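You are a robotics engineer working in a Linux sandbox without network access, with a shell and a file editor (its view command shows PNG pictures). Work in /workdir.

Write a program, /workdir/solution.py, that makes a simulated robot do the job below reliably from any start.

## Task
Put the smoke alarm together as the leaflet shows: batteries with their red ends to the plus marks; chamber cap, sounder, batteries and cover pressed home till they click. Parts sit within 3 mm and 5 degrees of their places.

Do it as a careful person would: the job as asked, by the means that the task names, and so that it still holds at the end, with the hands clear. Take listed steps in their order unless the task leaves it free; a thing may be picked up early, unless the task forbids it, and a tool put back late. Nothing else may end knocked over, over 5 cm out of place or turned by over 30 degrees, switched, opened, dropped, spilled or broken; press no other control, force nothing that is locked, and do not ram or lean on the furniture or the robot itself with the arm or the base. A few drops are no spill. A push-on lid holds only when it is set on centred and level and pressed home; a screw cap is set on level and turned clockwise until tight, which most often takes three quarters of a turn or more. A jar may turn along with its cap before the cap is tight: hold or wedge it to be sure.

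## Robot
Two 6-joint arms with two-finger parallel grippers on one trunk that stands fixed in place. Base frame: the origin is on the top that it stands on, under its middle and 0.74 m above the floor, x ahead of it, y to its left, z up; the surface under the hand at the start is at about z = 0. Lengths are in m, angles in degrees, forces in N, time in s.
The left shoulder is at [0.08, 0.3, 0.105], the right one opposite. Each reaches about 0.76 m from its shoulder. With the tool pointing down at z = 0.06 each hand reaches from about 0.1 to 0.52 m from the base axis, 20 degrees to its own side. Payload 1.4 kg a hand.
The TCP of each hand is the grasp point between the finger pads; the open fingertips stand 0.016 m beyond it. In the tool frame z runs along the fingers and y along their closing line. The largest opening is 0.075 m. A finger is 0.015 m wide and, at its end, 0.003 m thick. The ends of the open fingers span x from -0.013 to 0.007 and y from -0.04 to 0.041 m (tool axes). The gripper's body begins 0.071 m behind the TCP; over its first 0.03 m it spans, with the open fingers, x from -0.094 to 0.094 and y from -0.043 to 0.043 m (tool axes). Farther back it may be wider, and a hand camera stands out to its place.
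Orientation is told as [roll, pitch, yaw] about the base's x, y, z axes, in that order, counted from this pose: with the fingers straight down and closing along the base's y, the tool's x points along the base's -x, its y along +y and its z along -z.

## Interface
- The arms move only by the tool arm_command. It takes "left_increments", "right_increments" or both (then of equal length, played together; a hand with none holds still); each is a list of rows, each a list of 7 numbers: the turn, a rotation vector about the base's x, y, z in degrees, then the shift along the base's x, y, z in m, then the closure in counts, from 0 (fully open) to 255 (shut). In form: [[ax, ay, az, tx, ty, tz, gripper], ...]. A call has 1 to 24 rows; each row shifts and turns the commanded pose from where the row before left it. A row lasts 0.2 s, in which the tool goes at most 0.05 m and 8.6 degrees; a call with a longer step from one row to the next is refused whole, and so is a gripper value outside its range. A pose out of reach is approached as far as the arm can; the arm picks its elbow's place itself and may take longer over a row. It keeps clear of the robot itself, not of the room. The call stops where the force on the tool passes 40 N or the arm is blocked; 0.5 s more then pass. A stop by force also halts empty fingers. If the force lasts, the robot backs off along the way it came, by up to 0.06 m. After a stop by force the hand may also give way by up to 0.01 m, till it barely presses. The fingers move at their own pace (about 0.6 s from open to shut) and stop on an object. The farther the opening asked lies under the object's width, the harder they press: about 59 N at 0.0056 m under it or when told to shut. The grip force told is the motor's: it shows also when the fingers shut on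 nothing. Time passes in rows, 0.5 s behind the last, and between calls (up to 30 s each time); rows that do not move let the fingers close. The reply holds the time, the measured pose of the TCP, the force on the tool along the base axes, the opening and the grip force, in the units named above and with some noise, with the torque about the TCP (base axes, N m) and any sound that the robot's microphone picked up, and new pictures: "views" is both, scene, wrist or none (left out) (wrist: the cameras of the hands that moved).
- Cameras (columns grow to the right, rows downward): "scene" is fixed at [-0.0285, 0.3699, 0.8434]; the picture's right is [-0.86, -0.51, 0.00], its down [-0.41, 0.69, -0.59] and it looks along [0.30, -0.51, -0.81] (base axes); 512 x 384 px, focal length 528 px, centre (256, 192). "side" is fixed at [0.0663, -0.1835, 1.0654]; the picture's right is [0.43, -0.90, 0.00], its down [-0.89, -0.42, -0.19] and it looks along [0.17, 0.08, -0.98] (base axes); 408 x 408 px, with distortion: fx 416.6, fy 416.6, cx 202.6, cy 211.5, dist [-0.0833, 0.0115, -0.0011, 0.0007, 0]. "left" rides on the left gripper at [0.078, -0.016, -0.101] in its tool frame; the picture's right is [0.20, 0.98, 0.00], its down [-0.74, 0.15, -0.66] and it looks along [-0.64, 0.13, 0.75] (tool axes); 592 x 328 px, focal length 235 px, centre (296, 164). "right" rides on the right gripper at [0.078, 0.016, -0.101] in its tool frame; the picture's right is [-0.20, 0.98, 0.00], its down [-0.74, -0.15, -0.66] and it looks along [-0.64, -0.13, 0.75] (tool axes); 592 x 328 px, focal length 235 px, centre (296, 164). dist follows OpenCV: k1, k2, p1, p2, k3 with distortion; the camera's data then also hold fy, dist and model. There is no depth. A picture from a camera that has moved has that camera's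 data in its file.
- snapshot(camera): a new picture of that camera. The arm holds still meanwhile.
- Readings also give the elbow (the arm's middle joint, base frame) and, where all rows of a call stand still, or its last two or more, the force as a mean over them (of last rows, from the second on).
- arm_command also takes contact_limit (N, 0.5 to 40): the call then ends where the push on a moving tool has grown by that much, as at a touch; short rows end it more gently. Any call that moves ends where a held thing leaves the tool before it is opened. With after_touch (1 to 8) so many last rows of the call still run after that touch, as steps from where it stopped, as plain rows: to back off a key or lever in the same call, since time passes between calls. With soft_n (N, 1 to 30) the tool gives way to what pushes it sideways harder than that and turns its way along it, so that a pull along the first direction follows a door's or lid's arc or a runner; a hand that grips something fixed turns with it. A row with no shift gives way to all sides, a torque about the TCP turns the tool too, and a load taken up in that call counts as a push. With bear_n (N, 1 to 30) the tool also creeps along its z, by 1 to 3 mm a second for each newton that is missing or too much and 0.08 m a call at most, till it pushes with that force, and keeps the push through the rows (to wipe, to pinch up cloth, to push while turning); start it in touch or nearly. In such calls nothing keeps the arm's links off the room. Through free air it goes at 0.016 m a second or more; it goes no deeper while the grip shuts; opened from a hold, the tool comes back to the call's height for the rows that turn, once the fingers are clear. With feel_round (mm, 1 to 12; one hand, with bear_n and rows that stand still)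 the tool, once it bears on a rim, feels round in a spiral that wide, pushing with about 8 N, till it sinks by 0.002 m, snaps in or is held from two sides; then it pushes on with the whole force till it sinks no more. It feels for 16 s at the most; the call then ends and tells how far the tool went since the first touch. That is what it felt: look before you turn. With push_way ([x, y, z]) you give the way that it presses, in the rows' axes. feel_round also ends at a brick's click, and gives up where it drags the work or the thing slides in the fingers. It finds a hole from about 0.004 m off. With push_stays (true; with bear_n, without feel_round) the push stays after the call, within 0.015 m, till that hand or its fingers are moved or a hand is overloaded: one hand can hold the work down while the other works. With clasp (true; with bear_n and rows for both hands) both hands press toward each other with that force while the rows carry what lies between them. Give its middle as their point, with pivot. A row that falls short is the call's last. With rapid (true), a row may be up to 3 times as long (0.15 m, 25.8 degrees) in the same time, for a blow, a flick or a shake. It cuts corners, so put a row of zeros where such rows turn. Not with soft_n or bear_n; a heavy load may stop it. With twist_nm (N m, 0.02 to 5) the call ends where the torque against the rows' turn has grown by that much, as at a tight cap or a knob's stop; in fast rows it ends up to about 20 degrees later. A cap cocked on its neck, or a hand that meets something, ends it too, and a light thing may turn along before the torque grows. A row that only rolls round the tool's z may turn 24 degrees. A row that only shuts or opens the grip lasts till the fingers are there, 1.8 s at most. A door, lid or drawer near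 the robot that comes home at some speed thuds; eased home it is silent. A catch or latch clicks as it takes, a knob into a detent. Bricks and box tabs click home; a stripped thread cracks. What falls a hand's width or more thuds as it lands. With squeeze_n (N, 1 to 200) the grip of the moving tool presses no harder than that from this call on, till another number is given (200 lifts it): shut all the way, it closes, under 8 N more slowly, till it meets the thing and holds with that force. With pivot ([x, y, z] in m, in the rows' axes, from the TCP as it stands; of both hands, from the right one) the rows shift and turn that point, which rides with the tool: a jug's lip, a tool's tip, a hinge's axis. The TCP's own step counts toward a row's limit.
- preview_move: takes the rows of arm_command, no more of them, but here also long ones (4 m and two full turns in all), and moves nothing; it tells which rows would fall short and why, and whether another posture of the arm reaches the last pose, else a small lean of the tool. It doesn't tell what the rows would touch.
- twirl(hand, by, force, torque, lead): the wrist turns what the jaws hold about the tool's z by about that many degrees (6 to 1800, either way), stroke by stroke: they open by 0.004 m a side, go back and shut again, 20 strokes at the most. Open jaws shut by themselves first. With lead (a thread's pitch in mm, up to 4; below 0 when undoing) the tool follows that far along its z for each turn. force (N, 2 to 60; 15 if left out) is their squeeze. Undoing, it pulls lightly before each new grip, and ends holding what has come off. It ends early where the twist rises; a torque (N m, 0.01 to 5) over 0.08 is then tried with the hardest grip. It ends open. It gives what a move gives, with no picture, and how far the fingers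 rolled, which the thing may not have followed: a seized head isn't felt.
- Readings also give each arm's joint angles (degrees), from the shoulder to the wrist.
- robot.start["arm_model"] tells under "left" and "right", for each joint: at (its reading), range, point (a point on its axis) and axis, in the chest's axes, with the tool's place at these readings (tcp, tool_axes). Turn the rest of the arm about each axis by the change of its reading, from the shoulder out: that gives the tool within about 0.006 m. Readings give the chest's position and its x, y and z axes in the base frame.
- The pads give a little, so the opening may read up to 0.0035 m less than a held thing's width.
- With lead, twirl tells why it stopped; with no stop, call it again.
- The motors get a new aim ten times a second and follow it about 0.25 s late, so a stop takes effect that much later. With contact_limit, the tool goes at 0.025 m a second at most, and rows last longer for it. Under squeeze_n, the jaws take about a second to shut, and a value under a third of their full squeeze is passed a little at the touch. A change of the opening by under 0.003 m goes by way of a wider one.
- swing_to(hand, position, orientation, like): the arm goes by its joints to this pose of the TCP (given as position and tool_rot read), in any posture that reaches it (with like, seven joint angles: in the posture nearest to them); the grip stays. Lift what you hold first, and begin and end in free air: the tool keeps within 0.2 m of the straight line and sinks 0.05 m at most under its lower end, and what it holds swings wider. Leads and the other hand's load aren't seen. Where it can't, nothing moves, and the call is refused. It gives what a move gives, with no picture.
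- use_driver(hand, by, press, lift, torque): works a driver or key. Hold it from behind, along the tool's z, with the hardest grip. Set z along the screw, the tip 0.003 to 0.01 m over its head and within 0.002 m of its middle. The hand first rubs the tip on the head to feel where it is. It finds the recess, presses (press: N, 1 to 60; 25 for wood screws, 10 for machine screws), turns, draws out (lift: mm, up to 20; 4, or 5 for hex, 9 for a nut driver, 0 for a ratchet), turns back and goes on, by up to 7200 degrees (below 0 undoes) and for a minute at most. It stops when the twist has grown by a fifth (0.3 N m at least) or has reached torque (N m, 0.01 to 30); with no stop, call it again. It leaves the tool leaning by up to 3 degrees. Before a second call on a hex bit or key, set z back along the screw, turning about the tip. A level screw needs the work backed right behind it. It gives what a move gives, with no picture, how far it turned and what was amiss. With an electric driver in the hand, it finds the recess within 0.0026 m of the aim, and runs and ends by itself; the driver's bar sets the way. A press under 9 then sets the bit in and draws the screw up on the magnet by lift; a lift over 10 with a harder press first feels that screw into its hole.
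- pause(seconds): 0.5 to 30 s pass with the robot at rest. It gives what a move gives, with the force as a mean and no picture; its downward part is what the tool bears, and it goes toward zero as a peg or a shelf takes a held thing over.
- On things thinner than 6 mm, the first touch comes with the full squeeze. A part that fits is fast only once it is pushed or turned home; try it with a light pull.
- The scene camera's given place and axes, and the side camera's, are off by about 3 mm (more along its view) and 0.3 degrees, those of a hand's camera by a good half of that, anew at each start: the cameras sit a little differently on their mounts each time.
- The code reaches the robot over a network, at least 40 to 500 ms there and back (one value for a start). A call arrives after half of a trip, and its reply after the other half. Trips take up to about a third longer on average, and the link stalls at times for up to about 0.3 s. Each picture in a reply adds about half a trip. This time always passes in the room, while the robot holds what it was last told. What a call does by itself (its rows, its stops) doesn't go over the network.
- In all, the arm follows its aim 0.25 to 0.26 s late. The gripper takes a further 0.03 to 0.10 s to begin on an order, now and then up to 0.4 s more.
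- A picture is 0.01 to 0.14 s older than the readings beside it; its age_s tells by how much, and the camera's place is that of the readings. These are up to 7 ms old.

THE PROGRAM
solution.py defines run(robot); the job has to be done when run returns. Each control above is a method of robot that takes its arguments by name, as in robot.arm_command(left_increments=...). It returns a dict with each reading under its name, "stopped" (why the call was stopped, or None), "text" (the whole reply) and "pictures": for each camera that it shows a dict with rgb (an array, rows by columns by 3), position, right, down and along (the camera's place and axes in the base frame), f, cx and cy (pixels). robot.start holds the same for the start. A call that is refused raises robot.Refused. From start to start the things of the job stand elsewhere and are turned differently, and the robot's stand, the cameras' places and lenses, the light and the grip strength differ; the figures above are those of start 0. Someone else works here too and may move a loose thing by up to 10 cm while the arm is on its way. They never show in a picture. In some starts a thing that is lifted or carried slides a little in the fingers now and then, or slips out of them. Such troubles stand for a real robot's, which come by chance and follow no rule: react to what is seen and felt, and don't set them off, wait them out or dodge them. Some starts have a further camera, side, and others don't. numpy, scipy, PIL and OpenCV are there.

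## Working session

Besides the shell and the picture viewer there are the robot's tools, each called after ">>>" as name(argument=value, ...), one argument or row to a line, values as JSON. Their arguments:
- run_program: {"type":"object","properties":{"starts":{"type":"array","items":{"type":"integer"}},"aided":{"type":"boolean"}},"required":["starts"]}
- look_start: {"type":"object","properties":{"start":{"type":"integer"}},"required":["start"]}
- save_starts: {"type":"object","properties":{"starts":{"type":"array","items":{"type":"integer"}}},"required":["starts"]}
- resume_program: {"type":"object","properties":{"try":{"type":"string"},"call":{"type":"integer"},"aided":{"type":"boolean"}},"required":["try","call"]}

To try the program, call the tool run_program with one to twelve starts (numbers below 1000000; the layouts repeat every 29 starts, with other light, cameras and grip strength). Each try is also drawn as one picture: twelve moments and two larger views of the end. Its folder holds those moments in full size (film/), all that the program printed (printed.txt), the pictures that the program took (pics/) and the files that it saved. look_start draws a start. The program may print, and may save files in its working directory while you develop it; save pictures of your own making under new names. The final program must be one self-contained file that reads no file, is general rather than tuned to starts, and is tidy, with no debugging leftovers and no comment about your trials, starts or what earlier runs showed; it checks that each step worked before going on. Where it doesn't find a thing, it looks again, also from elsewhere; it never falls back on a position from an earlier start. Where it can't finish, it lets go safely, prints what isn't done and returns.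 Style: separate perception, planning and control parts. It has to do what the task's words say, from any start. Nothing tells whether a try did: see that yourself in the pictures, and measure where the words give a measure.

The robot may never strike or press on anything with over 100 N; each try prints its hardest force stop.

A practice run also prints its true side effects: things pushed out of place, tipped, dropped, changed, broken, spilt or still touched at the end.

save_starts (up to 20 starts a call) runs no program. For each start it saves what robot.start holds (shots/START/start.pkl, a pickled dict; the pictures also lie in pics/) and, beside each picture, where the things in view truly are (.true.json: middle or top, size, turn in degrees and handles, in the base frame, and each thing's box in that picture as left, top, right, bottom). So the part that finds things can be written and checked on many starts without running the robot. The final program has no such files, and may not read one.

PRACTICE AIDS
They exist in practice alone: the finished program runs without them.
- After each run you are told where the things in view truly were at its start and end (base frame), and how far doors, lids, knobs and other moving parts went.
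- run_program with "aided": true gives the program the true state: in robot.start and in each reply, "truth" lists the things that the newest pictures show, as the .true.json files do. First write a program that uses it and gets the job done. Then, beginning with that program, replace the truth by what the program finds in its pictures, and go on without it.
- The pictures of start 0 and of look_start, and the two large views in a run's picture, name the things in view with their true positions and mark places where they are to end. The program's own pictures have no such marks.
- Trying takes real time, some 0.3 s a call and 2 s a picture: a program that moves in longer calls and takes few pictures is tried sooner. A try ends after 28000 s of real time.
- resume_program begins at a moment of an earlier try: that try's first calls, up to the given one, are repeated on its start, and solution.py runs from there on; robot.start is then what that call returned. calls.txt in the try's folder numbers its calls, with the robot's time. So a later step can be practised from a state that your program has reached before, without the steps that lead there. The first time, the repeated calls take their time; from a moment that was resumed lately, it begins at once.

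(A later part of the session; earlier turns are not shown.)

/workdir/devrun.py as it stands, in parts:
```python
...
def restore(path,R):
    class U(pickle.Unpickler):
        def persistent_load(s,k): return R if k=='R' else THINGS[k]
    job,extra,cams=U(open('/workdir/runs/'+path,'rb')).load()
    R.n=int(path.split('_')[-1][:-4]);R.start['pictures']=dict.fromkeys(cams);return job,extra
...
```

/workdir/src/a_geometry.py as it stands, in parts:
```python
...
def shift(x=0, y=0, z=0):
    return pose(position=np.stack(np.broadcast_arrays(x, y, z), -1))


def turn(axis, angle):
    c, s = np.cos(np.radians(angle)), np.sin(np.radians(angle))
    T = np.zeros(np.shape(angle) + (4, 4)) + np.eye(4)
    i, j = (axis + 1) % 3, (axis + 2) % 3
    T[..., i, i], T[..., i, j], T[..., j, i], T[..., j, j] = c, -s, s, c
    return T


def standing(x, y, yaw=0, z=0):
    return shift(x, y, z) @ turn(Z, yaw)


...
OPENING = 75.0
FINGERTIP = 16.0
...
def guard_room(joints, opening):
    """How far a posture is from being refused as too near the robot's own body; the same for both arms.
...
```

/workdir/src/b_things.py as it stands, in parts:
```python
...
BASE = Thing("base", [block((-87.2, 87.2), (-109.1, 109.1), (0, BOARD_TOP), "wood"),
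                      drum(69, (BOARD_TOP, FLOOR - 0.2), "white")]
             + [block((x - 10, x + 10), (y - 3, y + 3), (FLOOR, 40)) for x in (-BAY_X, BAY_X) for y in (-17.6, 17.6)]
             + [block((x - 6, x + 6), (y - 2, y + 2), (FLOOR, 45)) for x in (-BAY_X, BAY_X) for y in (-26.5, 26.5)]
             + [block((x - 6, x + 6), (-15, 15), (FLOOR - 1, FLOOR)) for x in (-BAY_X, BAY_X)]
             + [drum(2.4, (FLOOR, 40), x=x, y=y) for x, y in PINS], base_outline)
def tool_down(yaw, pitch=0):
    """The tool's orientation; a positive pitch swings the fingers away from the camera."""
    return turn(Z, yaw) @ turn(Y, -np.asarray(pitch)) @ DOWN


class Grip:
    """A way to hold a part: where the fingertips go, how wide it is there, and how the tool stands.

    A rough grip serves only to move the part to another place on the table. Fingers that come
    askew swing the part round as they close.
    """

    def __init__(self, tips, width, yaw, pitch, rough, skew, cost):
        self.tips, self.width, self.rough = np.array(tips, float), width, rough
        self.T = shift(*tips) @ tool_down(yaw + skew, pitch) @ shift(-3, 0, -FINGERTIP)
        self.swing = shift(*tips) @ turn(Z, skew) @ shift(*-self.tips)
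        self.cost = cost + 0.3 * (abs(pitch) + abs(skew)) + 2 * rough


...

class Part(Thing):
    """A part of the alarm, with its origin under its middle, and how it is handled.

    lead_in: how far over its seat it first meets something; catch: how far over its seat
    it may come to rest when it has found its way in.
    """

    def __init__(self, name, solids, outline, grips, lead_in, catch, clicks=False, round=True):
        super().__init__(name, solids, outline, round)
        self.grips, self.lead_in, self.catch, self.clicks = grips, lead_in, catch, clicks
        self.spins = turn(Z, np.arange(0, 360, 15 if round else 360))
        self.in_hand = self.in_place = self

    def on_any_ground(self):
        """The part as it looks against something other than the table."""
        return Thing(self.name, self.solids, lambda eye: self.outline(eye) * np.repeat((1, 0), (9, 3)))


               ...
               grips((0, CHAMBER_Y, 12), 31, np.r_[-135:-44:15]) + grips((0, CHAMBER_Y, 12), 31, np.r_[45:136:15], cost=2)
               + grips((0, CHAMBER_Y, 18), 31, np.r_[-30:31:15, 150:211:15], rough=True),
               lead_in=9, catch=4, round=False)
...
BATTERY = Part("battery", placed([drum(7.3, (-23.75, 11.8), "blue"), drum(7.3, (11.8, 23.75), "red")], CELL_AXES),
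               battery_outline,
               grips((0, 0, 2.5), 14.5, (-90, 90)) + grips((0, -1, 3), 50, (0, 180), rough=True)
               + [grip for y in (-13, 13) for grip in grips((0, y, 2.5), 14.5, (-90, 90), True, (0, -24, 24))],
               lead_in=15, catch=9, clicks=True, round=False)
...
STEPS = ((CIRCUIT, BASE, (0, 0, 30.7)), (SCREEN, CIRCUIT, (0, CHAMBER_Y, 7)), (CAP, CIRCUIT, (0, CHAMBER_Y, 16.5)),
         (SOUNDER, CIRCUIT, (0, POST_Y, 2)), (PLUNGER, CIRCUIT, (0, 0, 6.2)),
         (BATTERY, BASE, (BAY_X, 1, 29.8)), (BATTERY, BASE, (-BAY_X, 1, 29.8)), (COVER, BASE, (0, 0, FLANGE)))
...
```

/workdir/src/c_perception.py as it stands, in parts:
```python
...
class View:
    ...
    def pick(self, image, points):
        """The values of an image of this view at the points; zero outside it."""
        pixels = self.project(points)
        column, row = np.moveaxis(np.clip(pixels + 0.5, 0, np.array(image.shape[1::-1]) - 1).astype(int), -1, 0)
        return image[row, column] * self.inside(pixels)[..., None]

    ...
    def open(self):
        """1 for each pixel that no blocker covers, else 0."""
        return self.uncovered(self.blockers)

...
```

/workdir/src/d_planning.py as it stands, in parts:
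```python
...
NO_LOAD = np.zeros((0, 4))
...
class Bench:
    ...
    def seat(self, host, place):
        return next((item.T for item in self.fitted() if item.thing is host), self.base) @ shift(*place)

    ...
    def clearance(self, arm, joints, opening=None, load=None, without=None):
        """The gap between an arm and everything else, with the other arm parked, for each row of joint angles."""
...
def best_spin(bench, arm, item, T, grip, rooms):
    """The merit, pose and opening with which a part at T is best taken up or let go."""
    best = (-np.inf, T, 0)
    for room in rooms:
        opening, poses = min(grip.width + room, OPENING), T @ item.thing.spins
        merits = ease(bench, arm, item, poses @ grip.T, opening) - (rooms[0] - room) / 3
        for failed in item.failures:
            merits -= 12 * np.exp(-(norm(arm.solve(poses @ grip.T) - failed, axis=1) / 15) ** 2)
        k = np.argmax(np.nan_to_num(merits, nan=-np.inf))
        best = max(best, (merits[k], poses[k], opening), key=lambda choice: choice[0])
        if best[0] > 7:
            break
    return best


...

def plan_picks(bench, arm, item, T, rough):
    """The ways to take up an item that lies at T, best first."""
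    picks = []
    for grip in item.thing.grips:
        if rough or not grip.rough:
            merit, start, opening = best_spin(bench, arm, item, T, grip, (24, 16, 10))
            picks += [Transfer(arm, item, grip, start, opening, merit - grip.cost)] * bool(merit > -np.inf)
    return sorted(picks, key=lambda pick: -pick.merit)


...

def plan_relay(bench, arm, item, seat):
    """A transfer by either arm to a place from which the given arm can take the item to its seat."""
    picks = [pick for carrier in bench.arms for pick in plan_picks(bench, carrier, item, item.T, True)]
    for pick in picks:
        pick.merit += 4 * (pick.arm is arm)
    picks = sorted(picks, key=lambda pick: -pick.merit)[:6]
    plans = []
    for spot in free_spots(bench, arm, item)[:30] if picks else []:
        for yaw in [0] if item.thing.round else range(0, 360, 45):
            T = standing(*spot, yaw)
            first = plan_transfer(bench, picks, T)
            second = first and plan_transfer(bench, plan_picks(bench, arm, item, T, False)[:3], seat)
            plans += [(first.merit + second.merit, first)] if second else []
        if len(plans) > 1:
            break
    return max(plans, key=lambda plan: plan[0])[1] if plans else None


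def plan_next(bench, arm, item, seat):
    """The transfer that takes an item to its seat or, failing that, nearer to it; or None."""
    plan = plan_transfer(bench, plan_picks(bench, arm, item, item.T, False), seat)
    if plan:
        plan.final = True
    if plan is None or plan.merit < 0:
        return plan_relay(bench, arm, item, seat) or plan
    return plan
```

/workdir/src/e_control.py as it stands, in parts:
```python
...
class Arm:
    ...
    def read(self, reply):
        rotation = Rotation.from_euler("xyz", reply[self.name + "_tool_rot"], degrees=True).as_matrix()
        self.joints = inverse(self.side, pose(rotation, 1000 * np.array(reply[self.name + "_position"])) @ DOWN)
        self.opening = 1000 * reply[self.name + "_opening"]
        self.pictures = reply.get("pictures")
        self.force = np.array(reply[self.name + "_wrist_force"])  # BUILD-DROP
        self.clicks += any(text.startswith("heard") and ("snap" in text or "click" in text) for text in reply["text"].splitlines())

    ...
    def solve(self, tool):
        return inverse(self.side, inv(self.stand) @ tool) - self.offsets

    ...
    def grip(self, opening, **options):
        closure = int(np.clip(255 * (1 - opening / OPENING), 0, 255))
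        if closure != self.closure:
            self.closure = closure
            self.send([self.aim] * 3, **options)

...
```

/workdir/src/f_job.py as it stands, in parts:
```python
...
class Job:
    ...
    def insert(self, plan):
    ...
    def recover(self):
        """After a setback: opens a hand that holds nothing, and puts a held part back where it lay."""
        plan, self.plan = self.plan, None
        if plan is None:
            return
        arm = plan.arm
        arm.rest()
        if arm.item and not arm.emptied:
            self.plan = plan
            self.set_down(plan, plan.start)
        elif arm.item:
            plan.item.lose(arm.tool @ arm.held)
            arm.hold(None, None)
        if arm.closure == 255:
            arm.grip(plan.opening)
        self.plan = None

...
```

```bash
cd /workdir; python3 - <<'E'
def sub(path,a,b,cnt=1):
    s=open(path).read(); assert s.count(a)>=1,(path,a); open(path,'w').write(s.replace(a,b,cnt))
B='src/b_things.py';D='src/d_planning.py'
s=open(B).read()
i=s.index('class Grip:');j=s.index('class Part(Thing):')
s=s[:i]+'''# A fine grip will put a part in; a rough one only moves it to another place on the table,
# and an awkward one does so where no other will.
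FINE, ROUGH, AWKWARD = range(3)


class Grip:
    """A way to hold a part: where the fingertips go, how wide it is there, and how the tool stands.

    Fingers that come with a skew or a roll swing the part round as they close.
    """

    def __init__(self, tips, width, yaw, pitch, roll, skew, rank, cost):
        self.tips, self.width, self.rank = np.array(tips, float), width, rank
        self.span = (width + 8 * abs(np.sin(np.radians(skew)))) / np.cos(np.radians(skew))
        askew = shift(*tips) @ turn(Z, yaw + skew) @ turn(X, roll)
        self.T = askew @ tool_down(0, pitch) @ shift(-3, 0, -FINGERTIP)
        self.swing = askew @ turn(Z, -yaw) @ shift(*-self.tips)
        self.cost = cost + 0.3 * min(abs(pitch), 30) + 0.1 * (abs(roll) + abs(skew)) + 2 * rank


def grips(tips, width, yaws=(0,), rank=FINE, rolls=(0,), skews=(0,), cost=0):
    return [Grip(tips, width, yaw, pitch, roll, skew, max(rank, abs(pitch) // 10 - 2), cost)
            for yaw in yaws for roll in rolls for skew in skews for pitch in range(-40, 41, 10)]


'''+s[j:]
open(B,'w').write(s)
sub(B,"np.r_[-30:31:15, 150:211:15], rough=True)","np.r_[-30:31:15, 150:211:15], ROUGH)")
sub(B,'''               grips((0, 0, 2.5), 14.5, (-90, 90)) + grips((0, -1, 3), 50, (0, 180), rough=True)
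               + [grip for y in (-13, 13) for grip in grips((0, y, 2.5), 14.5, (-90, 90), True, (0, -24, 24))],''',
'''               grips((0, 0, 2.5), 14.5, (-90, 90)) + grips((0, -1, 3), 50, (0, 180), ROUGH)
               + [grip for y in (-14, 14) for grip in grips((0, y, 2.5), 14.5, (-90, 90), ROUGH)
                  + grips((0, y, 4), 14.5, (-90, 90), AWKWARD, (-10, 0, 10), (-32, -16, 0, 16, 32))],''')
sub(D,"opening, poses = min(grip.width + room, OPENING)","opening, poses = min(grip.span + room, OPENING)")
sub(D,'''def plan_picks(bench, arm, item, T, rough):
    """The ways to take up an item that lies at T, best first."""''','''def plan_picks(bench, arm, item, T, rank):
    """The ways to take up an item that lies at T with grips up to a rank, best first."""''')
sub(D,"if rough or not grip.rough:","if grip.rank <= rank:")
sub(D,'''    picks = [pick for carrier in bench.arms for pick in plan_picks(bench, carrier, item, item.T, True)]
''','''    for rank in (ROUGH, AWKWARD):
        picks = [pick for carrier in bench.arms for pick in plan_picks(bench, carrier, item, item.T, rank)]
        if any(pick.merit > -3 for pick in picks):
            break
''')
sub(D,"plan_picks(bench, arm, item, T, False)[:3]","plan_picks(bench, arm, item, T, FINE)[:3]")
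sub(D,"plan_picks(bench, arm, item, item.T, False), seat)","plan_picks(bench, arm, item, item.T, FINE), seat)")
sub(D,"    if plan is None or plan.merit < 0:","    if plan is None or plan.merit < 6:")
E
cat > q4.py <<'E'
import os,sys;sys.path.insert(0,"/workdir");os.chdir("/workdir/tmp")
from devrun import *
class R: start={}
job,k=restore('024_start17/state_266.pkl',R)
b=job.bench
it=[i for i in b.items if i.thing is BATTERY and not i.fitted][0]
rng=np.random.default_rng(0)
for k in range(8):
    it.T=standing(133+rng.normal()*5,-308+rng.normal()*5,184+rng.normal()*4);t0=time.time()
    p=plan_next(b,job.main,it,b.seat(BASE,STEPS[6][2]))
    if p is None: print('none',it.T[:3,3]);continue
    a=p.arm;q=a.solve(p.start@p.grip.T);print(it.T[:3,3],a.name,'%.1f'%p.merit,p.grip.tips,p.grip.cost,p.opening,q,guard_room(q,p.opening),b.clearance(a,q,p.opening,NO_LOAD,it),'%.1fs'%(time.time()-t0))
E
python3 q4.py
```

```text
[ 133.63 -308.66    0.  ] right 11.7 [ 0. 14.  4.] 11.2 46.097041664025014 [-25.84 -18.63 148.5   59.71  95.32  27.21] 7.006560500483971 9.334866570562859 13.0s
[ 133.52 -310.68    0.  ] right 13.0 [ 0. 14.  4.] 11.2 46.097041664025014 [-27.29 -18.5  148.43  59.65  95.39  26.88] 7.623870846346506 9.334866570562923 12.0s
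[ 139.52 -303.26    0.  ] right 11.4 [ 0. 14.  4.] 14.2 46.097041664025014 [-31.98  -6.31 144.62  60.24  91.02  26.75] 17.19925034111384 8.91437907223255 11.8s
[ 126.67 -311.12    0.  ] right 6.7 [ 0. 14.  4.] 14.2 38.097041664025014 [-34.58  -7.54 145.68  60.32  93.12  21.58] 9.476492106361164 9.608971782900175 12.7s
none [ 121.37 -309.09    0.  ]
[ 129.34 -310.72    0.  ] right 8.5 [ 0. 14.  4.] 14.2 38.097041664025014 [-34.96  -7.18 145.38  60.3   92.72  22.55] 11.467608785712429 9.608971782900198 14.2s
[ 135.06 -302.79    0.  ] right 8.2 [ 0. 14.  4.] 14.2 46.097041664025014 [-31.03  -6.99 145.19  60.33  91.53  25.49] 14.923198543479842 8.914379072232435 13.9s
[ 139.83 -311.33    0.  ] right 14.4 [ 0. 14.  4.] 11.2 46.097041664025014 [-26.43 -16.87 147.37  59.13  95.19  27.76] 12.58228861287796 9.334866570563083 16.1s
```

```bash
cd /workdir; python3 - <<'E'
def sub(path,a,b,cnt=1):
    s=open(path).read(); assert s.count(a)>=1,(path,a); open(path,'w').write(s.replace(a,b,cnt))
D='src/d_planning.py'
sub(D,'''def plan_relay(bench, arm, item, seat):
    """A transfer by either arm to a place from which the given arm can take the item to its seat."""''',
'''def plan_relay(bench, arm, item, seat, least):
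    """A transfer by either arm to a place from which the given arm can take the item to its seat.

    Both transfers must have more than the least merit.
    """''')
sub(D,"plans += [(first.merit + second.merit, first)] if second else []","if second and min(first.merit, second.merit) > least:\n                plans.append((first.merit + second.merit, first))")
sub(D,'''    if plan:
        plan.final = True
    if plan is None or plan.merit < 6:
        return plan_relay(bench, arm, item, seat) or plan
    return plan''','''    if plan is None:
        return plan_relay(bench, arm, item, seat, -np.inf)
    plan.final = True
    return plan.merit < 7 and plan_relay(bench, arm, item, seat, plan.merit + 6) or plan''')
E
(python3 t8.py 17 7 0 1 2 6 8 9 11 13 16 18 21 22 > tmp/o1.txt &  python3 t8.py 23 24 26 27 28 10 15 20 3 4 5 12 14 19 25 > tmp/o2.txt; wait); cat tmp/o1.txt tmp/o2.txt
```

```text
17 right 26s boa:10 scr:17 cap>RELAY-left:22 cap:18 sou:19 plu:20 bat:17 bat>RELAY-right:11 bat:16 cov:17
7 left 13s boa:20 scr:18 cap:10 sou:18 plu:21 bat>RELAY-left:23 bat:18 bat:11 cov>RELAY-right:22 cov:21
0 right 5s boa:21 scr:17 cap:18 sou:18 plu:18 bat:11 bat:17 cov:12
1 right 10s boa:18 scr:16 cap:17 sou:17 plu>RELAY-left:22 plu:21 bat:17 bat>RELAY-right:22 bat:16 cov:21
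2 right 8s boa:19 scr:17 cap>RELAY-left:22 cap:18 sou:19 plu>RELAY-left:22 plu:22 bat:10 bat:16 cov:22
6 left 6s boa:19 scr:18 cap:18 sou:18 plu:21 bat:10 bat:19 cov>RELAY-right:22 cov:21
8 right 19s boa>RELAY-left:20 boa:19 scr:12 cap:17 sou:19 plu>RELAY-left:22 plu:22 bat:15 bat:16 cov:22
9 right 11s boa:16 scr>RELAY-left:22 scr:18 cap:13 sou:19 plu>RELAY-left:22 plu:21 bat:16 bat>RELAY-right:25 bat:16 cov:21
11 right 7s boa:16 scr:18 cap:18 sou>RELAY-left:22 sou:19 plu:21 bat:18 bat:17 cov:20
13 right 6s boa:14 scr:17 cap>RELAY-left:22 cap:18 sou:19 plu:21 bat:16 bat:13 cov:22
16 right 17s boa>RELAY-left:13 boa:21 scr:18 cap:18 sou>RELAY-left:22 sou:19 plu:21 bat:17 bat:17 cov:21
18 right 16s boa>RELAY-left:22 boa:20 scr:18 cap:13 sou:17 plu:12 bat:17 bat>RELAY-right:18 bat:17 cov:22
21 right 25s boa>RELAY-left:19 boa:21 scr>RELAY-left:22 scr:18 cap>RELAY-left:22 cap:18 sou:18 plu:21 bat:17 bat>RELAY-right:25 bat:16 cov:21
22 right 7s boa:20 scr:18 cap:18 sou>RELAY-left:22 sou:19 plu:21 bat:16 bat:17 cov:22
23 right 7s boa:12 scr:11 cap:18 sou:19 plu:21 bat:16 bat:18 cov:21
24 right 13s boa:19 scr:15 cap>RELAY-left:22 cap:18 sou:15 plu:15 bat>RELAY-right:22 bat:16 bat>RELAY-right:24 bat:16 cov:22
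26 left 9s boa:21 scr:18 cap:18 sou:18 plu:20 bat:18 bat>RELAY-right:22 bat:19 cov:16
27 right 10s boa:21 scr:13 cap:17 sou:19 plu:20 bat:17 bat>RELAY-right:20 bat:16 cov:22
28 right 6s boa:21 scr:18 cap:17 sou>RELAY-left:22 sou:19 plu:21 bat:17 bat:17 cov:22
10 left 5s boa:21 scr:18 cap:18 sou:15 plu:21 bat:15 bat:18 cov:16
15 right 19s boa>RELAY-left:22 boa:20 scr:18 cap:18 sou>RELAY-left:22 sou:19 plu:13 bat:17 bat>RELAY-right:24 bat:16 cov:22
20 left 6s boa:22 scr:18 cap:18 sou:18 plu:21 bat:18 bat:16 cov:18
3 right 9s boa:20 scr:18 cap:14 sou:18 plu:17 bat:17 bat:9 cov:16
4 right 8s boa:16 scr:18 cap:17 sou:14 plu:20 bat:17 bat:17 cov:21
5 left 9s boa:20 scr:18 cap:18 sou:18 plu:21 bat:16 bat>RELAY-left:23 bat:18 cov:15
12 right 6s boa:19 scr:15 cap:18 sou:18 plu:22 bat:17 bat:17 cov:22
14 right 5s boa:21 scr:17 cap:18 sou:19 plu:21 bat:14 bat:13 cov:21
19 right 22s boa>RELAY-left:18 boa:21 scr:15 cap:15 sou:19 plu:21 bat>RELAY-right:18 bat:16 bat:17 cov:22
25 right 5s boa:15 scr:16 cap:18 sou:19 plu:21 bat:18 bat:18 cov:21
```

>>> run_program(
  starts=[17,2,6,8,9,11,13,16,18,21,22,23],
  aided=true,
)

```text
start 17: the program ran to its end; ended at 653 s after 312 calls; force stops 0; side effects: al cell0 is still touched; picture: runs/025_start17/film.png
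truly, at the start (base frame, m): circuit board middle [0.239, 0.163, 0.013], turned 124.0 degrees; insect screen middle [0.444, -0.072, 0.005], turned 49.0 degrees; red test plunger middle [0.392, -0.004, 0.022], turned -136.0 degrees; chamber cap middle [0.379, 0.238, 0.006], turned -56.0 degrees; sounder middle [0.308, -0.013, 0.008], turned -71.0 degrees; blue battery middle [0.133, -0.308, 0.007], turned 94.0 degrees; blue battery middle [0.162, -0.134, 0.007], turned 124.0 degrees; alarm cover middle [0.531, -0.474, 0.027], turned -123.0 degrees; battery rest middle [0.265, -0.375, 0.006], turned -90.0 degrees; leaflet middle [0.604, -0.141, 0.133], turned -86.0 degrees
truly, at the end (base frame, m): circuit board middle [0.32, -0.191, 0.043], turned -89.0 degrees; insect screen middle [0.321, -0.222, 0.042], turned 37.0 degrees; red test plunger middle [0.32, -0.191, 0.058], turned -105.0 degrees; chamber cap middle [0.321, -0.223, 0.053], turned -160.0 degrees; sounder middle [0.32, -0.159, 0.04], turned -101.0 degrees; blue battery middle [0.129, -0.308, 0.078], turned 125.0 degrees; blue battery middle [0.364, -0.19, 0.037], turned -90.0 degrees; alarm cover middle [0.531, -0.474, 0.027], turned -123.0 degrees; battery rest middle [0.265, -0.375, 0.006], turned -90.0 degrees
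Setback: the right arm was stopped on its way.
Setback: the right arm was stopped on its way.
Setback: the right arm was stopped on its way.
Setback: the right arm was stopped on its way.
Setback: the right arm was stopped on its way.
Setback: the right arm was stopped on its way.
Setback: the right arm was stopped on its way.
Setback: the right arm was stopped on its way.
Setback: the right arm was stopped on its way.
Setback: the right arm was stopped on its way.
Setback: the right arm was stopped on its way.
Setback: the right arm was stopped on its way.
Setback: the right arm was stopped on its way.
Setback: the right arm was stopped on its way.
FAILED a_geometry.Setback: the battery could not be fitted
Setback: the right arm was stopped on its way.
Setback: the right arm was stopped on its way.
Setback: the right arm was stopped on its way.

start 2: the program ran to its end; ended at 588 s after 345 calls; force stops 0; side effects: none; picture: runs/025_start2/film.png
truly, at the start (base frame, m): circuit board middle [0.188, 0.152, 0.013], turned -26.0 degrees; insect screen middle [0.375, 0.058, 0.005], turned -43.0 degrees; red test plunger middle [0.276, 0.25, 0.022], turned -104.0 degrees; chamber cap middle [0.374, 0.156, 0.006], turned 153.0 degrees; sounder middle [0.121, 0.054, 0.008], turned -96.0 degrees; blue battery middle [0.35, -0.262, 0.007], turned 56.0 degrees; blue battery middle [0.126, -0.054, 0.007], turned 177.0 degrees; alarm cover middle [0.362, -0.42, 0.027], turned 162.0 degrees; battery rest middle [0.265, -0.275, 0.006], turned -90.0 degrees; leaflet middle [0.56, -0.079, 0.133], turned -92.0 degrees
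truly, at the end (base frame, m): circuit board middle [0.321, -0.091, 0.043], turned -90.0 degrees; insect screen middle [0.322, -0.122, 0.042], turned -119.0 degrees; red test plunger middle [0.32, -0.091, 0.058], turned -165.0 degrees; chamber cap middle [0.321, -0.123, 0.053], turned -176.0 degrees; sounder middle [0.321, -0.059, 0.04], turned -141.0 degrees; blue battery middle [0.364, -0.09, 0.037], turned -90.0 degrees; blue battery middle [0.276, -0.09, 0.037], turned -90.0 degrees; alarm cover middle [0.32, -0.09, 0.049], turned -122.0 degrees; battery rest middle [0.265, -0.275, 0.006], turned -90.0 degrees

start 6: the program ran to its end; ended at 528 s after 305 calls; force stops 0; side effects: none; picture: runs/025_start6/film.png
truly, at the start (base frame, m): circuit board middle [0.27, 0.459, 0.013], turned -135.0 degrees; insect screen middle [0.428, 0.546, 0.005], turned -104.0 degrees; red test plunger middle [0.175, 0.555, 0.022], turned 122.0 degrees; chamber cap middle [0.159, 0.258, 0.006], turned -84.0 degrees; sounder middle [0.161, 0.13, 0.008], turned -7.0 degrees; blue battery middle [0.364, 0.013, 0.013], turned -179.0 degrees; blue battery middle [0.146, -0.088, 0.007], turned -91.0 degrees; alarm cover middle [0.401, -0.19, 0.027], turned -18.0 degrees; leaflet middle [0.587, 0.28, 0.133], turned -78.0 degrees; battery rest middle [0.332, 0.04, 0.006], turned -84.0 degrees
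truly, at the end (base frame, m): circuit board middle [0.32, 0.21, 0.043], turned -90.0 degrees; insect screen middle [0.321, 0.177, 0.042], turned 180.0 degrees; red test plunger middle [0.32, 0.211, 0.058], turned -45.0 degrees; chamber cap middle [0.32, 0.178, 0.053], turned -129.0 degrees; sounder middle [0.32, 0.242, 0.04], turned 75.0 degrees; blue battery middle [0.364, 0.21, 0.038], turned -90.0 degrees; blue battery middle [0.276, 0.21, 0.037], turned -90.0 degrees; alarm cover middle [0.32, 0.21, 0.049], turned 42.0 degrees; battery rest middle [0.334, 0.047, 0.006], turned -90.0 degrees; white pizza box lid flap middle [0.21, -0.682, 0.002], turned to 0.0 degrees (shut 90.0, open 0.0); leaflet middle [0.587, 0.28, 0.133], turned -78.0 degrees
truly, parts that move: white pizza box lid flap turns from 90 (shut) to 0 (open) degrees: 0 at the start, 0 to 0 on the way, 0 at the end
Setback: the sounder lies otherwise than thought.

start 8: the program ran to its end; ended at 615 s after 328 calls; force stops 0; side effects: none; picture: runs/025_start8/film.png
truly, at the start (base frame, m): circuit board middle [0.391, 0.221, 0.013], turned -151.0 degrees; insect screen middle [0.433, 0.075, 0.005], turned 120.0 degrees; red test plunger middle [0.22, 0.217, 0.022], turned -91.0 degrees; chamber cap middle [0.326, 0.11, 0.006], turned -139.0 degrees; sounder middle [0.113, -0.036, 0.008], turned 3.0 degrees; blue battery middle [0.444, -0.308, 0.007], turned -124.0 degrees; blue battery middle [0.108, -0.128, 0.007], turned 154.0 degrees; alarm cover middle [0.313, -0.44, 0.027], turned -23.0 degrees; battery rest middle [0.265, -0.275, 0.006], turned -90.0 degrees; leaflet middle [0.6, -0.031, 0.133], turned -95.0 degrees
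truly, at the end (base frame, m): circuit board middle [0.321, -0.091, 0.043], turned -90.0 degrees; insect screen middle [0.32, -0.122, 0.042], turned 135.0 degrees; red test plunger middle [0.32, -0.091, 0.058], turned -136.0 degrees; chamber cap middle [0.321, -0.123, 0.053], turned 87.0 degrees; sounder middle [0.321, -0.059, 0.04], turned -30.0 degrees; blue battery middle [0.364, -0.09, 0.037], turned -91.0 degrees; blue battery middle [0.276, -0.09, 0.037], turned -91.0 degrees; alarm cover middle [0.32, -0.09, 0.049], turned 68.0 degrees; battery rest middle [0.265, -0.275, 0.006], turned -90.0 degrees

start 9: the program ran to its end; ended at 719 s after 346 calls; force stops 0; side effects: none; picture: runs/025_start9/film.png
truly, at the start (base frame, m): circuit board middle [0.161, 0.153, 0.013], turned -129.0 degrees; insect screen middle [0.295, 0.195, 0.005], turned 163.0 degrees; red test plunger middle [0.249, 0.293, 0.022], turned -24.0 degrees; chamber cap middle [0.397, 0.113, 0.006], turned 151.0 degrees; sounder middle [0.392, -0.249, 0.008], turned 65.0 degrees; blue battery middle [0.442, -0.24, 0.007], turned -104.0 degrees; blue battery middle [0.154, -0.021, 0.007], turned 61.0 degrees; alarm cover middle [0.432, -0.52, 0.027], turned 161.0 degrees; battery rest middle [0.265, -0.275, 0.006], turned -90.0 degrees; leaflet middle [0.591, -0.14, 0.133], turned -89.0 degrees
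truly, at the end (base frame, m): circuit board middle [0.321, -0.091, 0.043], turned -90.0 degrees; insect screen middle [0.322, -0.123, 0.042], turned 63.0 degrees; red test plunger middle [0.32, -0.09, 0.058], turned -119.0 degrees; sounder middle [0.321, -0.059, 0.04], turned 93.0 degrees; blue battery middle [0.364, -0.09, 0.037], turned -90.0 degrees; blue battery middle [0.276, -0.09, 0.037], turned -90.0 degrees; alarm cover middle [0.32, -0.09, 0.049], turned 146.0 degrees; battery rest middle [0.265, -0.275, 0.006], turned -90.0 degrees; leaflet middle [0.591, -0.14, 0.133], turned -89.0 degrees
Setback: the insect screen lies otherwise than thought.

start 11: the program ran to its end; ended at 687 s after 352 calls; force stops 0; side effects: none; picture: runs/025_start11/film.png
truly, at the start (base frame, m): circuit board middle [0.135, 0.179, 0.013], turned -10.0 degrees; insect screen middle [0.187, -0.104, 0.005], turned -2.0 degrees; red test plunger middle [0.451, -0.224, 0.022], turned 34.0 degrees; chamber cap middle [0.353, 0.011, 0.006], turned -23.0 degrees; sounder middle [0.366, 0.179, 0.008], turned 72.0 degrees; blue battery middle [0.192, -0.173, 0.007], turned 91.0 degrees; blue battery middle [0.355, -0.452, 0.007], turned -104.0 degrees; alarm cover middle [0.392, -0.624, 0.027], turned 14.0 degrees; battery rest middle [0.265, -0.425, 0.006], turned -90.0 degrees; leaflet middle [0.608, -0.164, 0.133], turned -86.0 degrees
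truly, at the end (base frame, m): circuit board middle [0.321, -0.241, 0.043], turned -90.0 degrees; insect screen middle [0.321, -0.274, 0.042], turned -92.0 degrees; red test plunger middle [0.321, -0.241, 0.058], turned 60.0 degrees; chamber cap middle [0.321, -0.273, 0.053], turned -24.0 degrees; sounder middle [0.321, -0.209, 0.04], turned 11.0 degrees; blue battery middle [0.364, -0.24, 0.039], turned -90.0 degrees; blue battery middle [0.276, -0.24, 0.038], turned -90.0 degrees; alarm cover middle [0.32, -0.24, 0.049], turned 118.0 degrees; battery rest middle [0.265, -0.425, 0.006], turned -90.0 degrees
Setback: the battery lies otherwise than thought.
Setback: there is no room for the hand at the cover.

start 13: the program ran to its end; ended at 647 s after 343 calls; force stops 0; side effects: none; picture: runs/025_start13/film.png
truly, at the start (base frame, m): circuit board middle [0.229, 0.128, 0.013], turned 81.0 degrees; insect screen middle [0.411, -0.258, 0.005], turned 33.0 degrees; red test plunger middle [0.166, 0.007, 0.022], turned 20.0 degrees; chamber cap middle [0.185, 0.286, 0.006], turned 107.0 degrees; sounder middle [0.306, 0.047, 0.008], turned 103.0 degrees; blue battery middle [0.293, -0.387, 0.007], turned -78.0 degrees; blue battery middle [0.076, -0.126, 0.007], turned 3.0 degrees; alarm cover middle [0.122, -0.503, 0.027], turned 50.0 degrees; battery rest middle [0.215, -0.325, 0.006], turned -90.0 degrees; leaflet middle [0.562, -0.055, 0.133], turned -89.0 degrees
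truly, at the end (base frame, m): circuit board middle [0.271, -0.14, 0.043], turned -90.0 degrees; insect screen middle [0.272, -0.172, 0.042], turned -7.0 degrees; red test plunger middle [0.27, -0.14, 0.058], turned 30.0 degrees; chamber cap middle [0.271, -0.172, 0.053], turned -52.0 degrees; sounder middle [0.271, -0.108, 0.04], turned 93.0 degrees; blue battery middle [0.226, -0.14, 0.037], turned -90.0 degrees; blue battery middle [0.314, -0.14, 0.037], turned -90.0 degrees; alarm cover middle [0.27, -0.14, 0.049], turned -169.0 degrees; battery rest middle [0.215, -0.325, 0.006], turned -90.0 degrees
Setback: the battery lies otherwise than thought.

start 16: the program ran to its end; ended at 613 s after 332 calls; force stops 0; side effects: none; picture: runs/025_start16/film.png
truly, at the start (base frame, m): circuit board middle [0.568, 0.076, 0.013], turned 92.0 degrees; insect screen middle [0.18, -0.169, 0.005], turned -58.0 degrees; red test plunger middle [0.264, -0.044, 0.022], turned 19.0 degrees; chamber cap middle [0.333, 0.042, 0.006], turned 63.0 degrees; sounder middle [0.338, 0.185, 0.008], turned -124.0 degrees; blue battery middle [0.193, -0.328, 0.007], turned 91.0 degrees; blue battery middle [0.391, -0.441, 0.007], turned -73.0 degrees; alarm cover middle [0.348, -0.592, 0.027], turned -20.0 degrees; leaflet middle [0.579, -0.287, 0.133], turned -87.0 degrees; battery rest middle [0.265, -0.375, 0.006], turned -90.0 degrees
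truly, at the end (base frame, m): circuit board middle [0.321, -0.191, 0.043], turned -90.0 degrees; insect screen middle [0.321, -0.223, 0.042], turned -45.0 degrees; red test plunger middle [0.32, -0.191, 0.058], turned 51.0 degrees; chamber cap middle [0.321, -0.223, 0.053], turned 32.0 degrees; sounder middle [0.321, -0.159, 0.04], turned 11.0 degrees; blue battery middle [0.276, -0.19, 0.038], turned -91.0 degrees; alarm cover middle [0.32, -0.19, 0.049], turned 85.0 degrees; battery rest middle [0.265, -0.375, 0.006], turned -90.0 degrees; leaflet middle [0.579, -0.287, 0.133], turned -87.0 degrees

start 18: the program ran to its end; ended at 678 s after 338 calls; force stops 0; side effects: none; picture: runs/025_start18/film.png
truly, at the start (base frame, m): circuit board middle [0.241, 0.243, 0.013], turned 26.0 degrees; insect screen middle [0.162, -0.148, 0.005], turned 81.0 degrees; red test plunger middle [0.334, 0.175, 0.022], turned 151.0 degrees; chamber cap middle [0.4, 0.097, 0.006], turned 179.0 degrees; sounder middle [0.09, -0.008, 0.008], turned 122.0 degrees; blue battery middle [0.166, -0.035, 0.007], turned -118.0 degrees; blue battery middle [0.135, -0.229, 0.007], turned -145.0 degrees; alarm cover middle [0.271, -0.44, 0.027], turned 14.0 degrees; battery rest middle [0.265, -0.275, 0.006], turned -90.0 degrees; leaflet middle [0.624, -0.071, 0.133], turned -88.0 degrees
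truly, at the end (base frame, m): circuit board middle [0.321, -0.091, 0.043], turned -90.0 degrees; insect screen middle [0.322, -0.123, 0.042], turned 95.0 degrees; red test plunger middle [0.32, -0.091, 0.058], turned -30.0 degrees; chamber cap middle [0.321, -0.123, 0.053], turned 165.0 degrees; sounder middle [0.321, -0.059, 0.04], turned 137.0 degrees; blue battery middle [0.364, -0.09, 0.037], turned -91.0 degrees; blue battery middle [0.276, -0.09, 0.037], turned -90.0 degrees; alarm cover middle [0.32, -0.09, 0.049], turned 104.0 degrees; battery rest middle [0.265, -0.275, 0.006], turned -90.0 degrees

start 21: the program ran to its end; ended at 768 s after 376 calls; force stops 0; side effects: none; picture: runs/025_start21/film.png
truly, at the start (base frame, m): circuit board middle [0.146, 0.169, 0.013], turned 123.0 degrees; insect screen middle [0.322, 0.193, 0.005], turned -92.0 degrees; red test plunger middle [0.443, -0.143, 0.022], turned -121.0 degrees; chamber cap middle [0.438, 0.217, 0.006], turned 59.0 degrees; sounder middle [0.328, 0.095, 0.008], turned -26.0 degrees; blue battery middle [0.106, -0.046, 0.007], turned -110.0 degrees; blue battery middle [0.209, -0.385, 0.007], turned -41.0 degrees; alarm cover middle [0.443, -0.474, 0.027], turned 36.0 degrees; battery rest middle [0.265, -0.275, 0.006], turned -90.0 degrees; leaflet middle [0.608, -0.108, 0.133], turned -85.0 degrees
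truly, at the end (base frame, m): circuit board middle [0.321, -0.091, 0.043], turned -90.0 degrees; red test plunger middle [0.32, -0.09, 0.058], turned -107.0 degrees; chamber cap middle [0.321, -0.123, 0.053], turned -41.0 degrees; blue battery middle [0.364, -0.09, 0.037], turned -90.0 degrees; blue battery middle [0.276, -0.09, 0.037], turned -90.0 degrees; alarm cover middle [0.32, -0.09, 0.049], turned 36.0 degrees; battery rest middle [0.265, -0.275, 0.006], turned -90.0 degrees
Setback: the left hand met something.
Setback: the chamber cap lies otherwise than thought.

start 22: the program ran to its end; ended at 524 s after 287 calls; force stops 0; side effects: none; picture: runs/025_start22/film.png
truly, at the start (base frame, m): circuit board middle [0.372, 0.02, 0.013], turned -47.0 degrees; insect screen middle [0.123, -0.125, 0.005], turned -135.0 degrees; red test plunger middle [0.468, -0.251, 0.022], turned 135.0 degrees; chamber cap middle [0.435, -0.095, 0.006], turned 68.0 degrees; sounder middle [0.363, 0.171, 0.008], turned 173.0 degrees; blue battery middle [0.213, -0.026, 0.007], turned -165.0 degrees; blue battery middle [0.19, -0.418, 0.007], turned -105.0 degrees; alarm cover middle [0.348, -0.537, 0.027], turned 20.0 degrees; battery rest middle [0.265, -0.375, 0.006], turned -90.0 degrees; leaflet middle [0.621, -0.069, 0.133], turned -89.0 degrees
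truly, at the end (base frame, m): circuit board middle [0.321, -0.191, 0.043], turned -90.0 degrees; insect screen middle [0.322, -0.222, 0.042], turned -150.0 degrees; red test plunger middle [0.32, -0.191, 0.058], turned 150.0 degrees; chamber cap middle [0.321, -0.223, 0.053], turned 53.0 degrees; sounder middle [0.321, -0.159, 0.04], turned -68.0 degrees; blue battery middle [0.364, -0.19, 0.037], turned -91.0 degrees; blue battery middle [0.276, -0.19, 0.038], turned -90.0 degrees; alarm cover middle [0.32, -0.19, 0.049], turned 125.0 degrees; battery rest middle [0.265, -0.375, 0.006], turned -90.0 degrees
Setback: the battery lies otherwise than thought.

start 23: the program ran to its end; ended at 344 s after 54 calls; force stops 0; side effects: none; picture: runs/025_start23/film.png
truly, at the start (base frame, m): circuit board middle [0.064, -0.152, 0.013], turned -73.0 degrees; insect screen middle [0.464, 0.055, 0.005], turned 71.0 degrees; red test plunger middle [0.1, 0.056, 0.022], turned 21.0 degrees; chamber cap middle [0.314, -0.085, 0.006], turned 51.0 degrees; sounder middle [0.301, 0.055, 0.008], turned -112.0 degrees; blue battery middle [0.182, -0.091, 0.007], turned -170.0 degrees; blue battery middle [0.141, -0.52, 0.007], turned -115.0 degrees; alarm cover middle [0.298, -0.62, 0.027], turned -118.0 degrees; leaflet middle [0.585, -0.225, 0.133], turned -82.0 degrees; battery rest middle [0.265, -0.425, 0.006], turned -90.0 degrees
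truly, at the end (base frame, m): circuit board middle [0.064, -0.152, 0.013], turned -73.0 degrees; insect screen middle [0.464, 0.055, 0.005], turned 71.0 degrees; red test plunger middle [0.1, 0.056, 0.022], turned 21.0 degrees; chamber cap middle [0.314, -0.085, 0.006], turned 51.0 degrees; sounder middle [0.301, 0.055, 0.008], turned -112.0 degrees; blue battery middle [0.182, -0.091, 0.007], turned -170.0 degrees; blue battery middle [0.141, -0.52, 0.007], turned -115.0 degrees; alarm cover middle [0.298, -0.62, 0.027], turned -118.0 degrees; battery rest middle [0.265, -0.425, 0.006], turned -90.0 degrees
Setback: the right hand met something.
Setback: the right arm was stopped on its way.
Setback: the right arm was stopped on its way.
Setback: the right arm was stopped on its way.
Setback: the right arm was stopped on its way.
Setback: the right arm was stopped on its way.
Setback: the right arm was stopped on its way.
Setback: the right arm was stopped on its way.
Setback: the right hand met something.
Setback: the right arm was stopped on its way.
Setback: the right arm was stopped on its way.
Setback: the right arm was stopped on its way.
Setback: the right arm was stopped on its way.
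FAILED a_geometry.Setback: the circuit board could not be fitted
Setback: the right arm was stopped on its way.
Setback: the right arm was stopped on its way.
Setback: the right arm was stopped on its way.
```

```bash
cd /workdir; sed -n '/^===== battery/,$p' runs/025_start17/dev.txt | tail -n +40 | cut -c1-260 | head -50; echo; cut -c1-260 runs/025_start23/dev.txt | head -60
```

```text
278  hold [ 3.67 -0.24  3.07 -0.05 -6.03  0.55] 0.98 at [18.06  0.07 27.89] open 13.0 true [-201.1 -110.3   24. ] yaw 125.0 tilt 10
   ! 279 arm_command None ["right hand out of reach, approached as far as the arm can: row 5 (row 5: the arm would meet the robot's body; short by 0.009 m and 7.0 degrees)"]
279 Setback: the right arm was stopped on its way
   ! 281 arm_command None ["right hand out of reach, approached as far as the arm can: row 1 (row 1: the arm would meet the robot's body; short by 0.008 m and 0.0 degrees)"]
281 Setback: the right arm was stopped on its way
   ! 283 arm_command None ["right hand out of reach, approached as far as the arm can: row 1 (row 1: the arm would meet the robot's body; short by 0.01 m and 0.0 degrees)"]
283 Setback: the right arm was stopped on its way
   ! 285 arm_command None ["right hand out of reach, approached as far as the arm can: row 1 (row 1: the arm would meet the robot's body; short by 0.009 m and 0.0 degrees)"]
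285 Setback: the right arm was stopped on its way
   ! 287 arm_command None ["right hand out of reach, approached as far as the arm can: row 1 (row 1: the arm would meet the robot's body; short by 0.009 m and 0.0 degrees)"]
287 Setback: the right arm was stopped on its way
   ! 289 arm_command None ["right hand out of reach, approached as far as the arm can: row 1 (row 1: the arm would meet the robot's body; short by 0.009 m and 0.0 degrees)"]
289 Setback: the right arm was stopped on its way
   ! 291 arm_command None ["right hand out of reach, approached as far as the arm can: row 1 (row 1: the arm would meet the robot's body; short by 0.009 m and 0.0 degrees)"]
291 Setback: the right arm was stopped on its way
   ! 293 arm_command None ["right hand out of reach, approached as far as the arm can: row 1 (row 1: the arm would meet the robot's body; short by 0.009 m and 0.0 degrees)"]
293 Setback: the right arm was stopped on its way
   ! 295 arm_command None ["right hand out of reach, approached as far as the arm can: row 1 (row 1: the arm would meet the robot's body; short by 0.009 m and 0.0 degrees)"]
295 Setback: the right arm was stopped on its way
   ! 297 arm_command None ["right hand out of reach, approached as far as the arm can: row 1 (row 1: the arm would meet the robot's body; short by 0.009 m and 0.0 degrees)"]
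297 Setback: the right arm was stopped on its way
   ! 299 arm_command None ["right hand out of reach, approached as far as the arm can: row 1 (row 1: the arm would meet the robot's body; short by 0.009 m and 0.0 degrees)"]
299 Setback: the right arm was stopped on its way
   ! 301 arm_command None ["right hand out of reach, approached as far as the arm can: row 1 (row 1: the arm would meet the robot's body; short by 0.009 m and 0.0 degrees)"]
301 Setback: the right arm was stopped on its way
   ! 303 arm_command None ["right hand out of reach, approached as far as the arm can: row 1 (row 1: the arm would meet the robot's body; short by 0.009 m and 0.0 degrees)"]
303 Setback: the right arm was stopped on its way
   ! 305 arm_command None ["right hand out of reach, approached as far as the arm can: row 1 (row 1: the arm would meet the robot's body; short by 0.009 m and 0.0 degrees)"]
305 Setback: the right arm was stopped on its way
Traceback (most recent call last):
  File "/workdir/devrun.py", line 86, in drive
    k==7 and report(job,R);checkpoint(job,R,k);say('=====',st[0].name);job.install(*st)
                                                                       ~~~~~~~~~~~^^^^^
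  File "/workdir/src/f_job.py", line 318, in install
    raise Setback("the %s could not be fitted" % part.name)
a_geometry.Setback: the battery could not be fitted

   ! 307 arm_command None ["right hand out of reach, approached as far as the arm can: row 1 (row 1: the arm would meet the robot's body; short by 0.01 m and 0.0 degrees)"]
   ! 309 arm_command None ["right hand out of reach, approached as far as the arm can: row 1 (row 1: the arm would meet the robot's body; short by 0.009 m and 0.0 degrees)"]
   ! 311 arm_command None ["right hand out of reach, approached as far as the arm can: row 1 (row 1: the arm would meet the robot's body; short by 0.008 m and 0.0 degrees)"]
TRUE board[-2.  0. 43.] y-89 t0 z[30. 56.]; screen[ -2. -31.  42.] y37 t0 z[37. 47.]; plunger[-2.  0. 58.] y-105 t0 z[36. 79.]; cap[ -2. -32.  53.] y-160 t0 z[47. 59.]; sounder[-1. 32. 40.] y-101 t0 z[32. 48.]; battery[42.  0. 37.] y-90 t1 z[30. 45.];
END calls 312 t 652.3 cpu 129.637639382

6 stock first board:7/0(t0.7,d14) screen:6(t0.8,d10) cap:5(t0.8,d11) sounder:3(t0.8,d11) plunger:6(t0.8,d12) battery:11/-1(t0.8,d14) battery:7/1(t0.8,d12) cover:9(t0.9,d14) rest:6(t0.8,d15) leaflet:4
checkpoint 6
===== circuit board
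15 calibrated right [-0.1   0.31  0.9  -0.43  0.03 -1.45  7.34  3.    3.88 -0.17 -0.42]
15 t=44 cpu=27 PLAN right circuit board final from [-255.   87.    0.] to [-0.  0. 31.] merit 12.6 open 55 tips [  0. -32.  12.] cost 2.0
18 stock hover board:5/0(t0.8,d4) screen:8(t0.8,d9) cap:10(t0.8,d5) sounder:3(t0.8,d11) plunger:6(t0.8,d12) battery:11/-1(t0.8,d14) battery:7/0(t0.8,d6) cover:9(t0.9,d14) rest:7(t0.8,d5) leaflet:?
18 look circuit board [-0.26 -0.6   1.94  0.53  0.55  0.24] 0.93 
   ! 19 arm_command None ["right hand out of reach, approached as far as the arm can: row 6 (row 6: the arm would meet the robot's body; short by 0.009 m and 0.0 degrees)"]
19 Setback: the right hand met something
20 t=65 cpu=31 PLAN right circuit board final from [-259.   89.    2.] to [-0.  0. 31.] merit 12.6 open 55 tips [  0. -32.  12.] cost 8.0
   ! 21 arm_command None ["right hand out of reach, approached as far as the arm can: row 1 (row 1: the arm would meet the robot's body; short by 0.018 m and 0.0 degrees)"]
21 Setback: the right arm was stopped on its way
22 t=69 cpu=48 PLAN right circuit board RELAY from [-259.   89.    2.] to [-140.  245.    0.] merit 15.0 open 55 tips [  0. -32.  12.] cost 8.0
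   ! 23 arm_command None ["right hand out of reach, approached as far as the arm can: row 1 (row 1: the arm would meet the robot's body; short by 0.018 m and 0.0 degrees)"]
23 Setback: the right arm was stopped on its way
   ! 25 arm_command None ["right hand out of reach, approached as far as the arm can: row 1 (row 1: the arm would meet the robot's body; short by 0.018 m and 0.0 degrees)"]
25 Setback: the right arm was stopped on its way
   ! 26 arm_command None ["right hand out of reach, approached as far as the arm can: row 1 (row 1: the arm would meet the robot's body; short by 0.013 m and 0.0 degrees)"]
26 Setback: the right arm was stopped on its way
   ! 27 arm_command None ["right hand out of reach, approached as far as the arm can: row 1 (row 1: the arm would meet the robot's body; short by 0.018 m and 0.0 degrees)"]
27 Setback: the right arm was stopped on its way
   ! 28 arm_command None ["right hand out of reach, approached as far as the arm can: row 1 (row 1: the arm would meet the robot's body; short by 0.018 m and 0.0 degrees)"]
28 Setback: the right arm was stopped on its way
   ! 29 arm_command None ["right hand out of reach, approached as far as the arm can: row 1 (row 1: the arm would meet the robot's body; short by 0.016 m and 0.0 degrees)"]
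29 Setback: the right arm was stopped on its way
41 calibrated left [ 0.58  0.49  0.76  3.5   1.29 -2.27 24.09  1.84  1.03  0.47 -0.86]
42 t=273 cpu=190 PLAN right circuit board RELAY from [-259.   89.    2.] to [-140.  245.    0.] merit 9.3 open 55 tips [  0. -32.  12.] cost 5.0
44 stock hover board:3/0(t0.8,d4) screen:8(t0.8,d9) cap:6(t0.8,d3) sounder:3(t0.8,d11) plunger:6(t0.8,d12) battery:5/0(t0.2,d14) battery:3/-5(t0.8,d4) cover:9(t0.3,d14) rest:7(t0.8,d5) leaflet:?
44 look circuit board [-0.57 -0.33  2.38  0.24  0.64 -0.16] 0.91 
   ! 45 arm_command None ["right hand out of reach, approached as far as the arm can: row 3 (row 3: the arm would meet the robot's body; short by 0.003 m and 0.0 degrees)"]
45 Setback: the right hand met something
   ! 47 arm_command None ["right hand out of reach, approached as far as the arm can: row 1 (row 1: the arm would meet the robot's body; short by 0.017 m and 0.0 degrees)"]
47 Setback: the right arm was stopped on its way
   ! 48 arm_command None ["right hand out of reach, approached as far as the arm can: row 1 (row 1: the arm would meet the robot's body; short by 0.018 m and 0.0 degrees)"]
48 Setback: the right arm was stopped on its way
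   ! 49 arm_command None ["right hand out of reach, approached as far as the arm can: row 1 (row 1: the arm would meet the robot's body; short by 0.018 m and 0.0 degrees)"]
49 Setback: the right arm was stopped on its way
   ! 50 arm_command None ["right hand out of reach, approached as far as the arm can: row 1 (row 1: the arm would meet the robot's body; short by 0.017 m and 0.0 degrees)"]
50 Setback: the right arm was stopped on its way
Traceback (most recent call last):
  File "/workdir/devrun.py", line 86, in drive
    k==7 and report(job,R);checkpoint(job,R,k);say('=====',st[0].name);job.install(*st)
                                                                       ~~~~~~~~~~~^^^^^
  File "/workdir/src/f_job.py", line 318, in install
    raise Setback("the %s could not be fitted" % part.name)
a_geometry.Setback: the circuit board could not be fitted

   ! 51 arm_command None ["right hand out of reach, approached as far as the arm can: row 1 (row 1: the arm would meet the robot's body; short by 0.018 m and 0.0 degrees)"]
   ! 52 arm_command None ["right hand out of reach, approached as far as the arm can: row 1 (row 1: the arm would meet the robot's body; short by 0.018 m and 0.0 degrees)"]
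   ! 53 arm_command None ["right hand out of reach, approached as far as the arm can: row 1 (row 1: the arm would meet the robot's body; short by 0.018 m and 0.0 degrees)"]
TRUE
END calls 54 t 344.1 cpu 247.768662179
```

```bash
cd /workdir; for s in 2 6 8 9 11 13 16 18 21 22; do echo "#### $s"; grep "Setback\|  ! \|END" runs/025_start$s/dev.txt | grep -v "heard: snap'\]$" | cut -c1-190; grep -c "seated" runs/025_start$s/dev.txt;  grep -c "heard: snap" runs/025_start$s/dev.txt; done; grep -h "seated" runs/025_start11/dev.txt
```

```text
#### 2
END calls 345 t 587.6 cpu 96.52599615
8
5
#### 6
111 Setback: the sounder lies otherwise than thought
END calls 305 t 528.2 cpu 90.861581675
8
5
#### 8
END calls 328 t 615.0 cpu 123.273415534
8
5
#### 9
54 Setback: the insect screen lies otherwise than thought
END calls 346 t 718.4 cpu 101.518559643
8
5
#### 11
270 Setback: the battery lies otherwise than thought
314 Setback: there is no room for the hand at the cover
END calls 352 t 686.8 cpu 131.843549501
8
5
#### 13
268 Setback: the battery lies otherwise than thought
END calls 343 t 646.3 cpu 130.726879248
8
5
#### 16
END calls 332 t 612.3 cpu 115.83977087
8
5
#### 18
END calls 338 t 677.4 cpu 122.308501278
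8
5
#### 21
   ! 33 arm_command None ["left hand out of reach, approached as far as the arm can: row 5 (row 5: the arm would meet the robot's body; short by 0.006 m and 0.0 degrees)"]
33 Setback: the left hand met something
122 Setback: the chamber cap lies otherwise than thought
END calls 376 t 767.5 cpu 146.557860828
8
5
#### 22
179 Setback: the battery lies otherwise than thought
END calls 287 t 523.1 cpu 83.756309938
8
5
77    seated [ 0.07 -0.6   0.77 -0.15  0.12 -0.  ] F [-0.3 -0.3  0.6]
109    seated [-0.78 -0.48  2.   -0.13  0.46 -0.26] F [-1.1  0.3  1.5]
141    seated [ 0.12 -0.51  0.58 -0.36  0.85  0.  ] F [ 0.  -0.3  3. ]
202    seated [ 0.38 -0.22  0.72 -0.09 -0.12 -0.31] F [ 0.3 -0.3  1.1]
230    seated [ 0.03  0.08 -0.9  -0.13  0.18 -0.13] F [-0.2 -0.4  1.8]
263    seated [ 0.15  1.16  3.59 -0.28  0.12 -0.36] F [ 1.3 -1.1  3. ]
307    seated [-0.46 -1.44  0.52  1.69  0.51 -0.24] F [ 0.8 -1.4  3.4]
347    seated [ 1.06  0.46  1.73  0.93 -0.42  0.07] F [0.2 0.  1.6]
```

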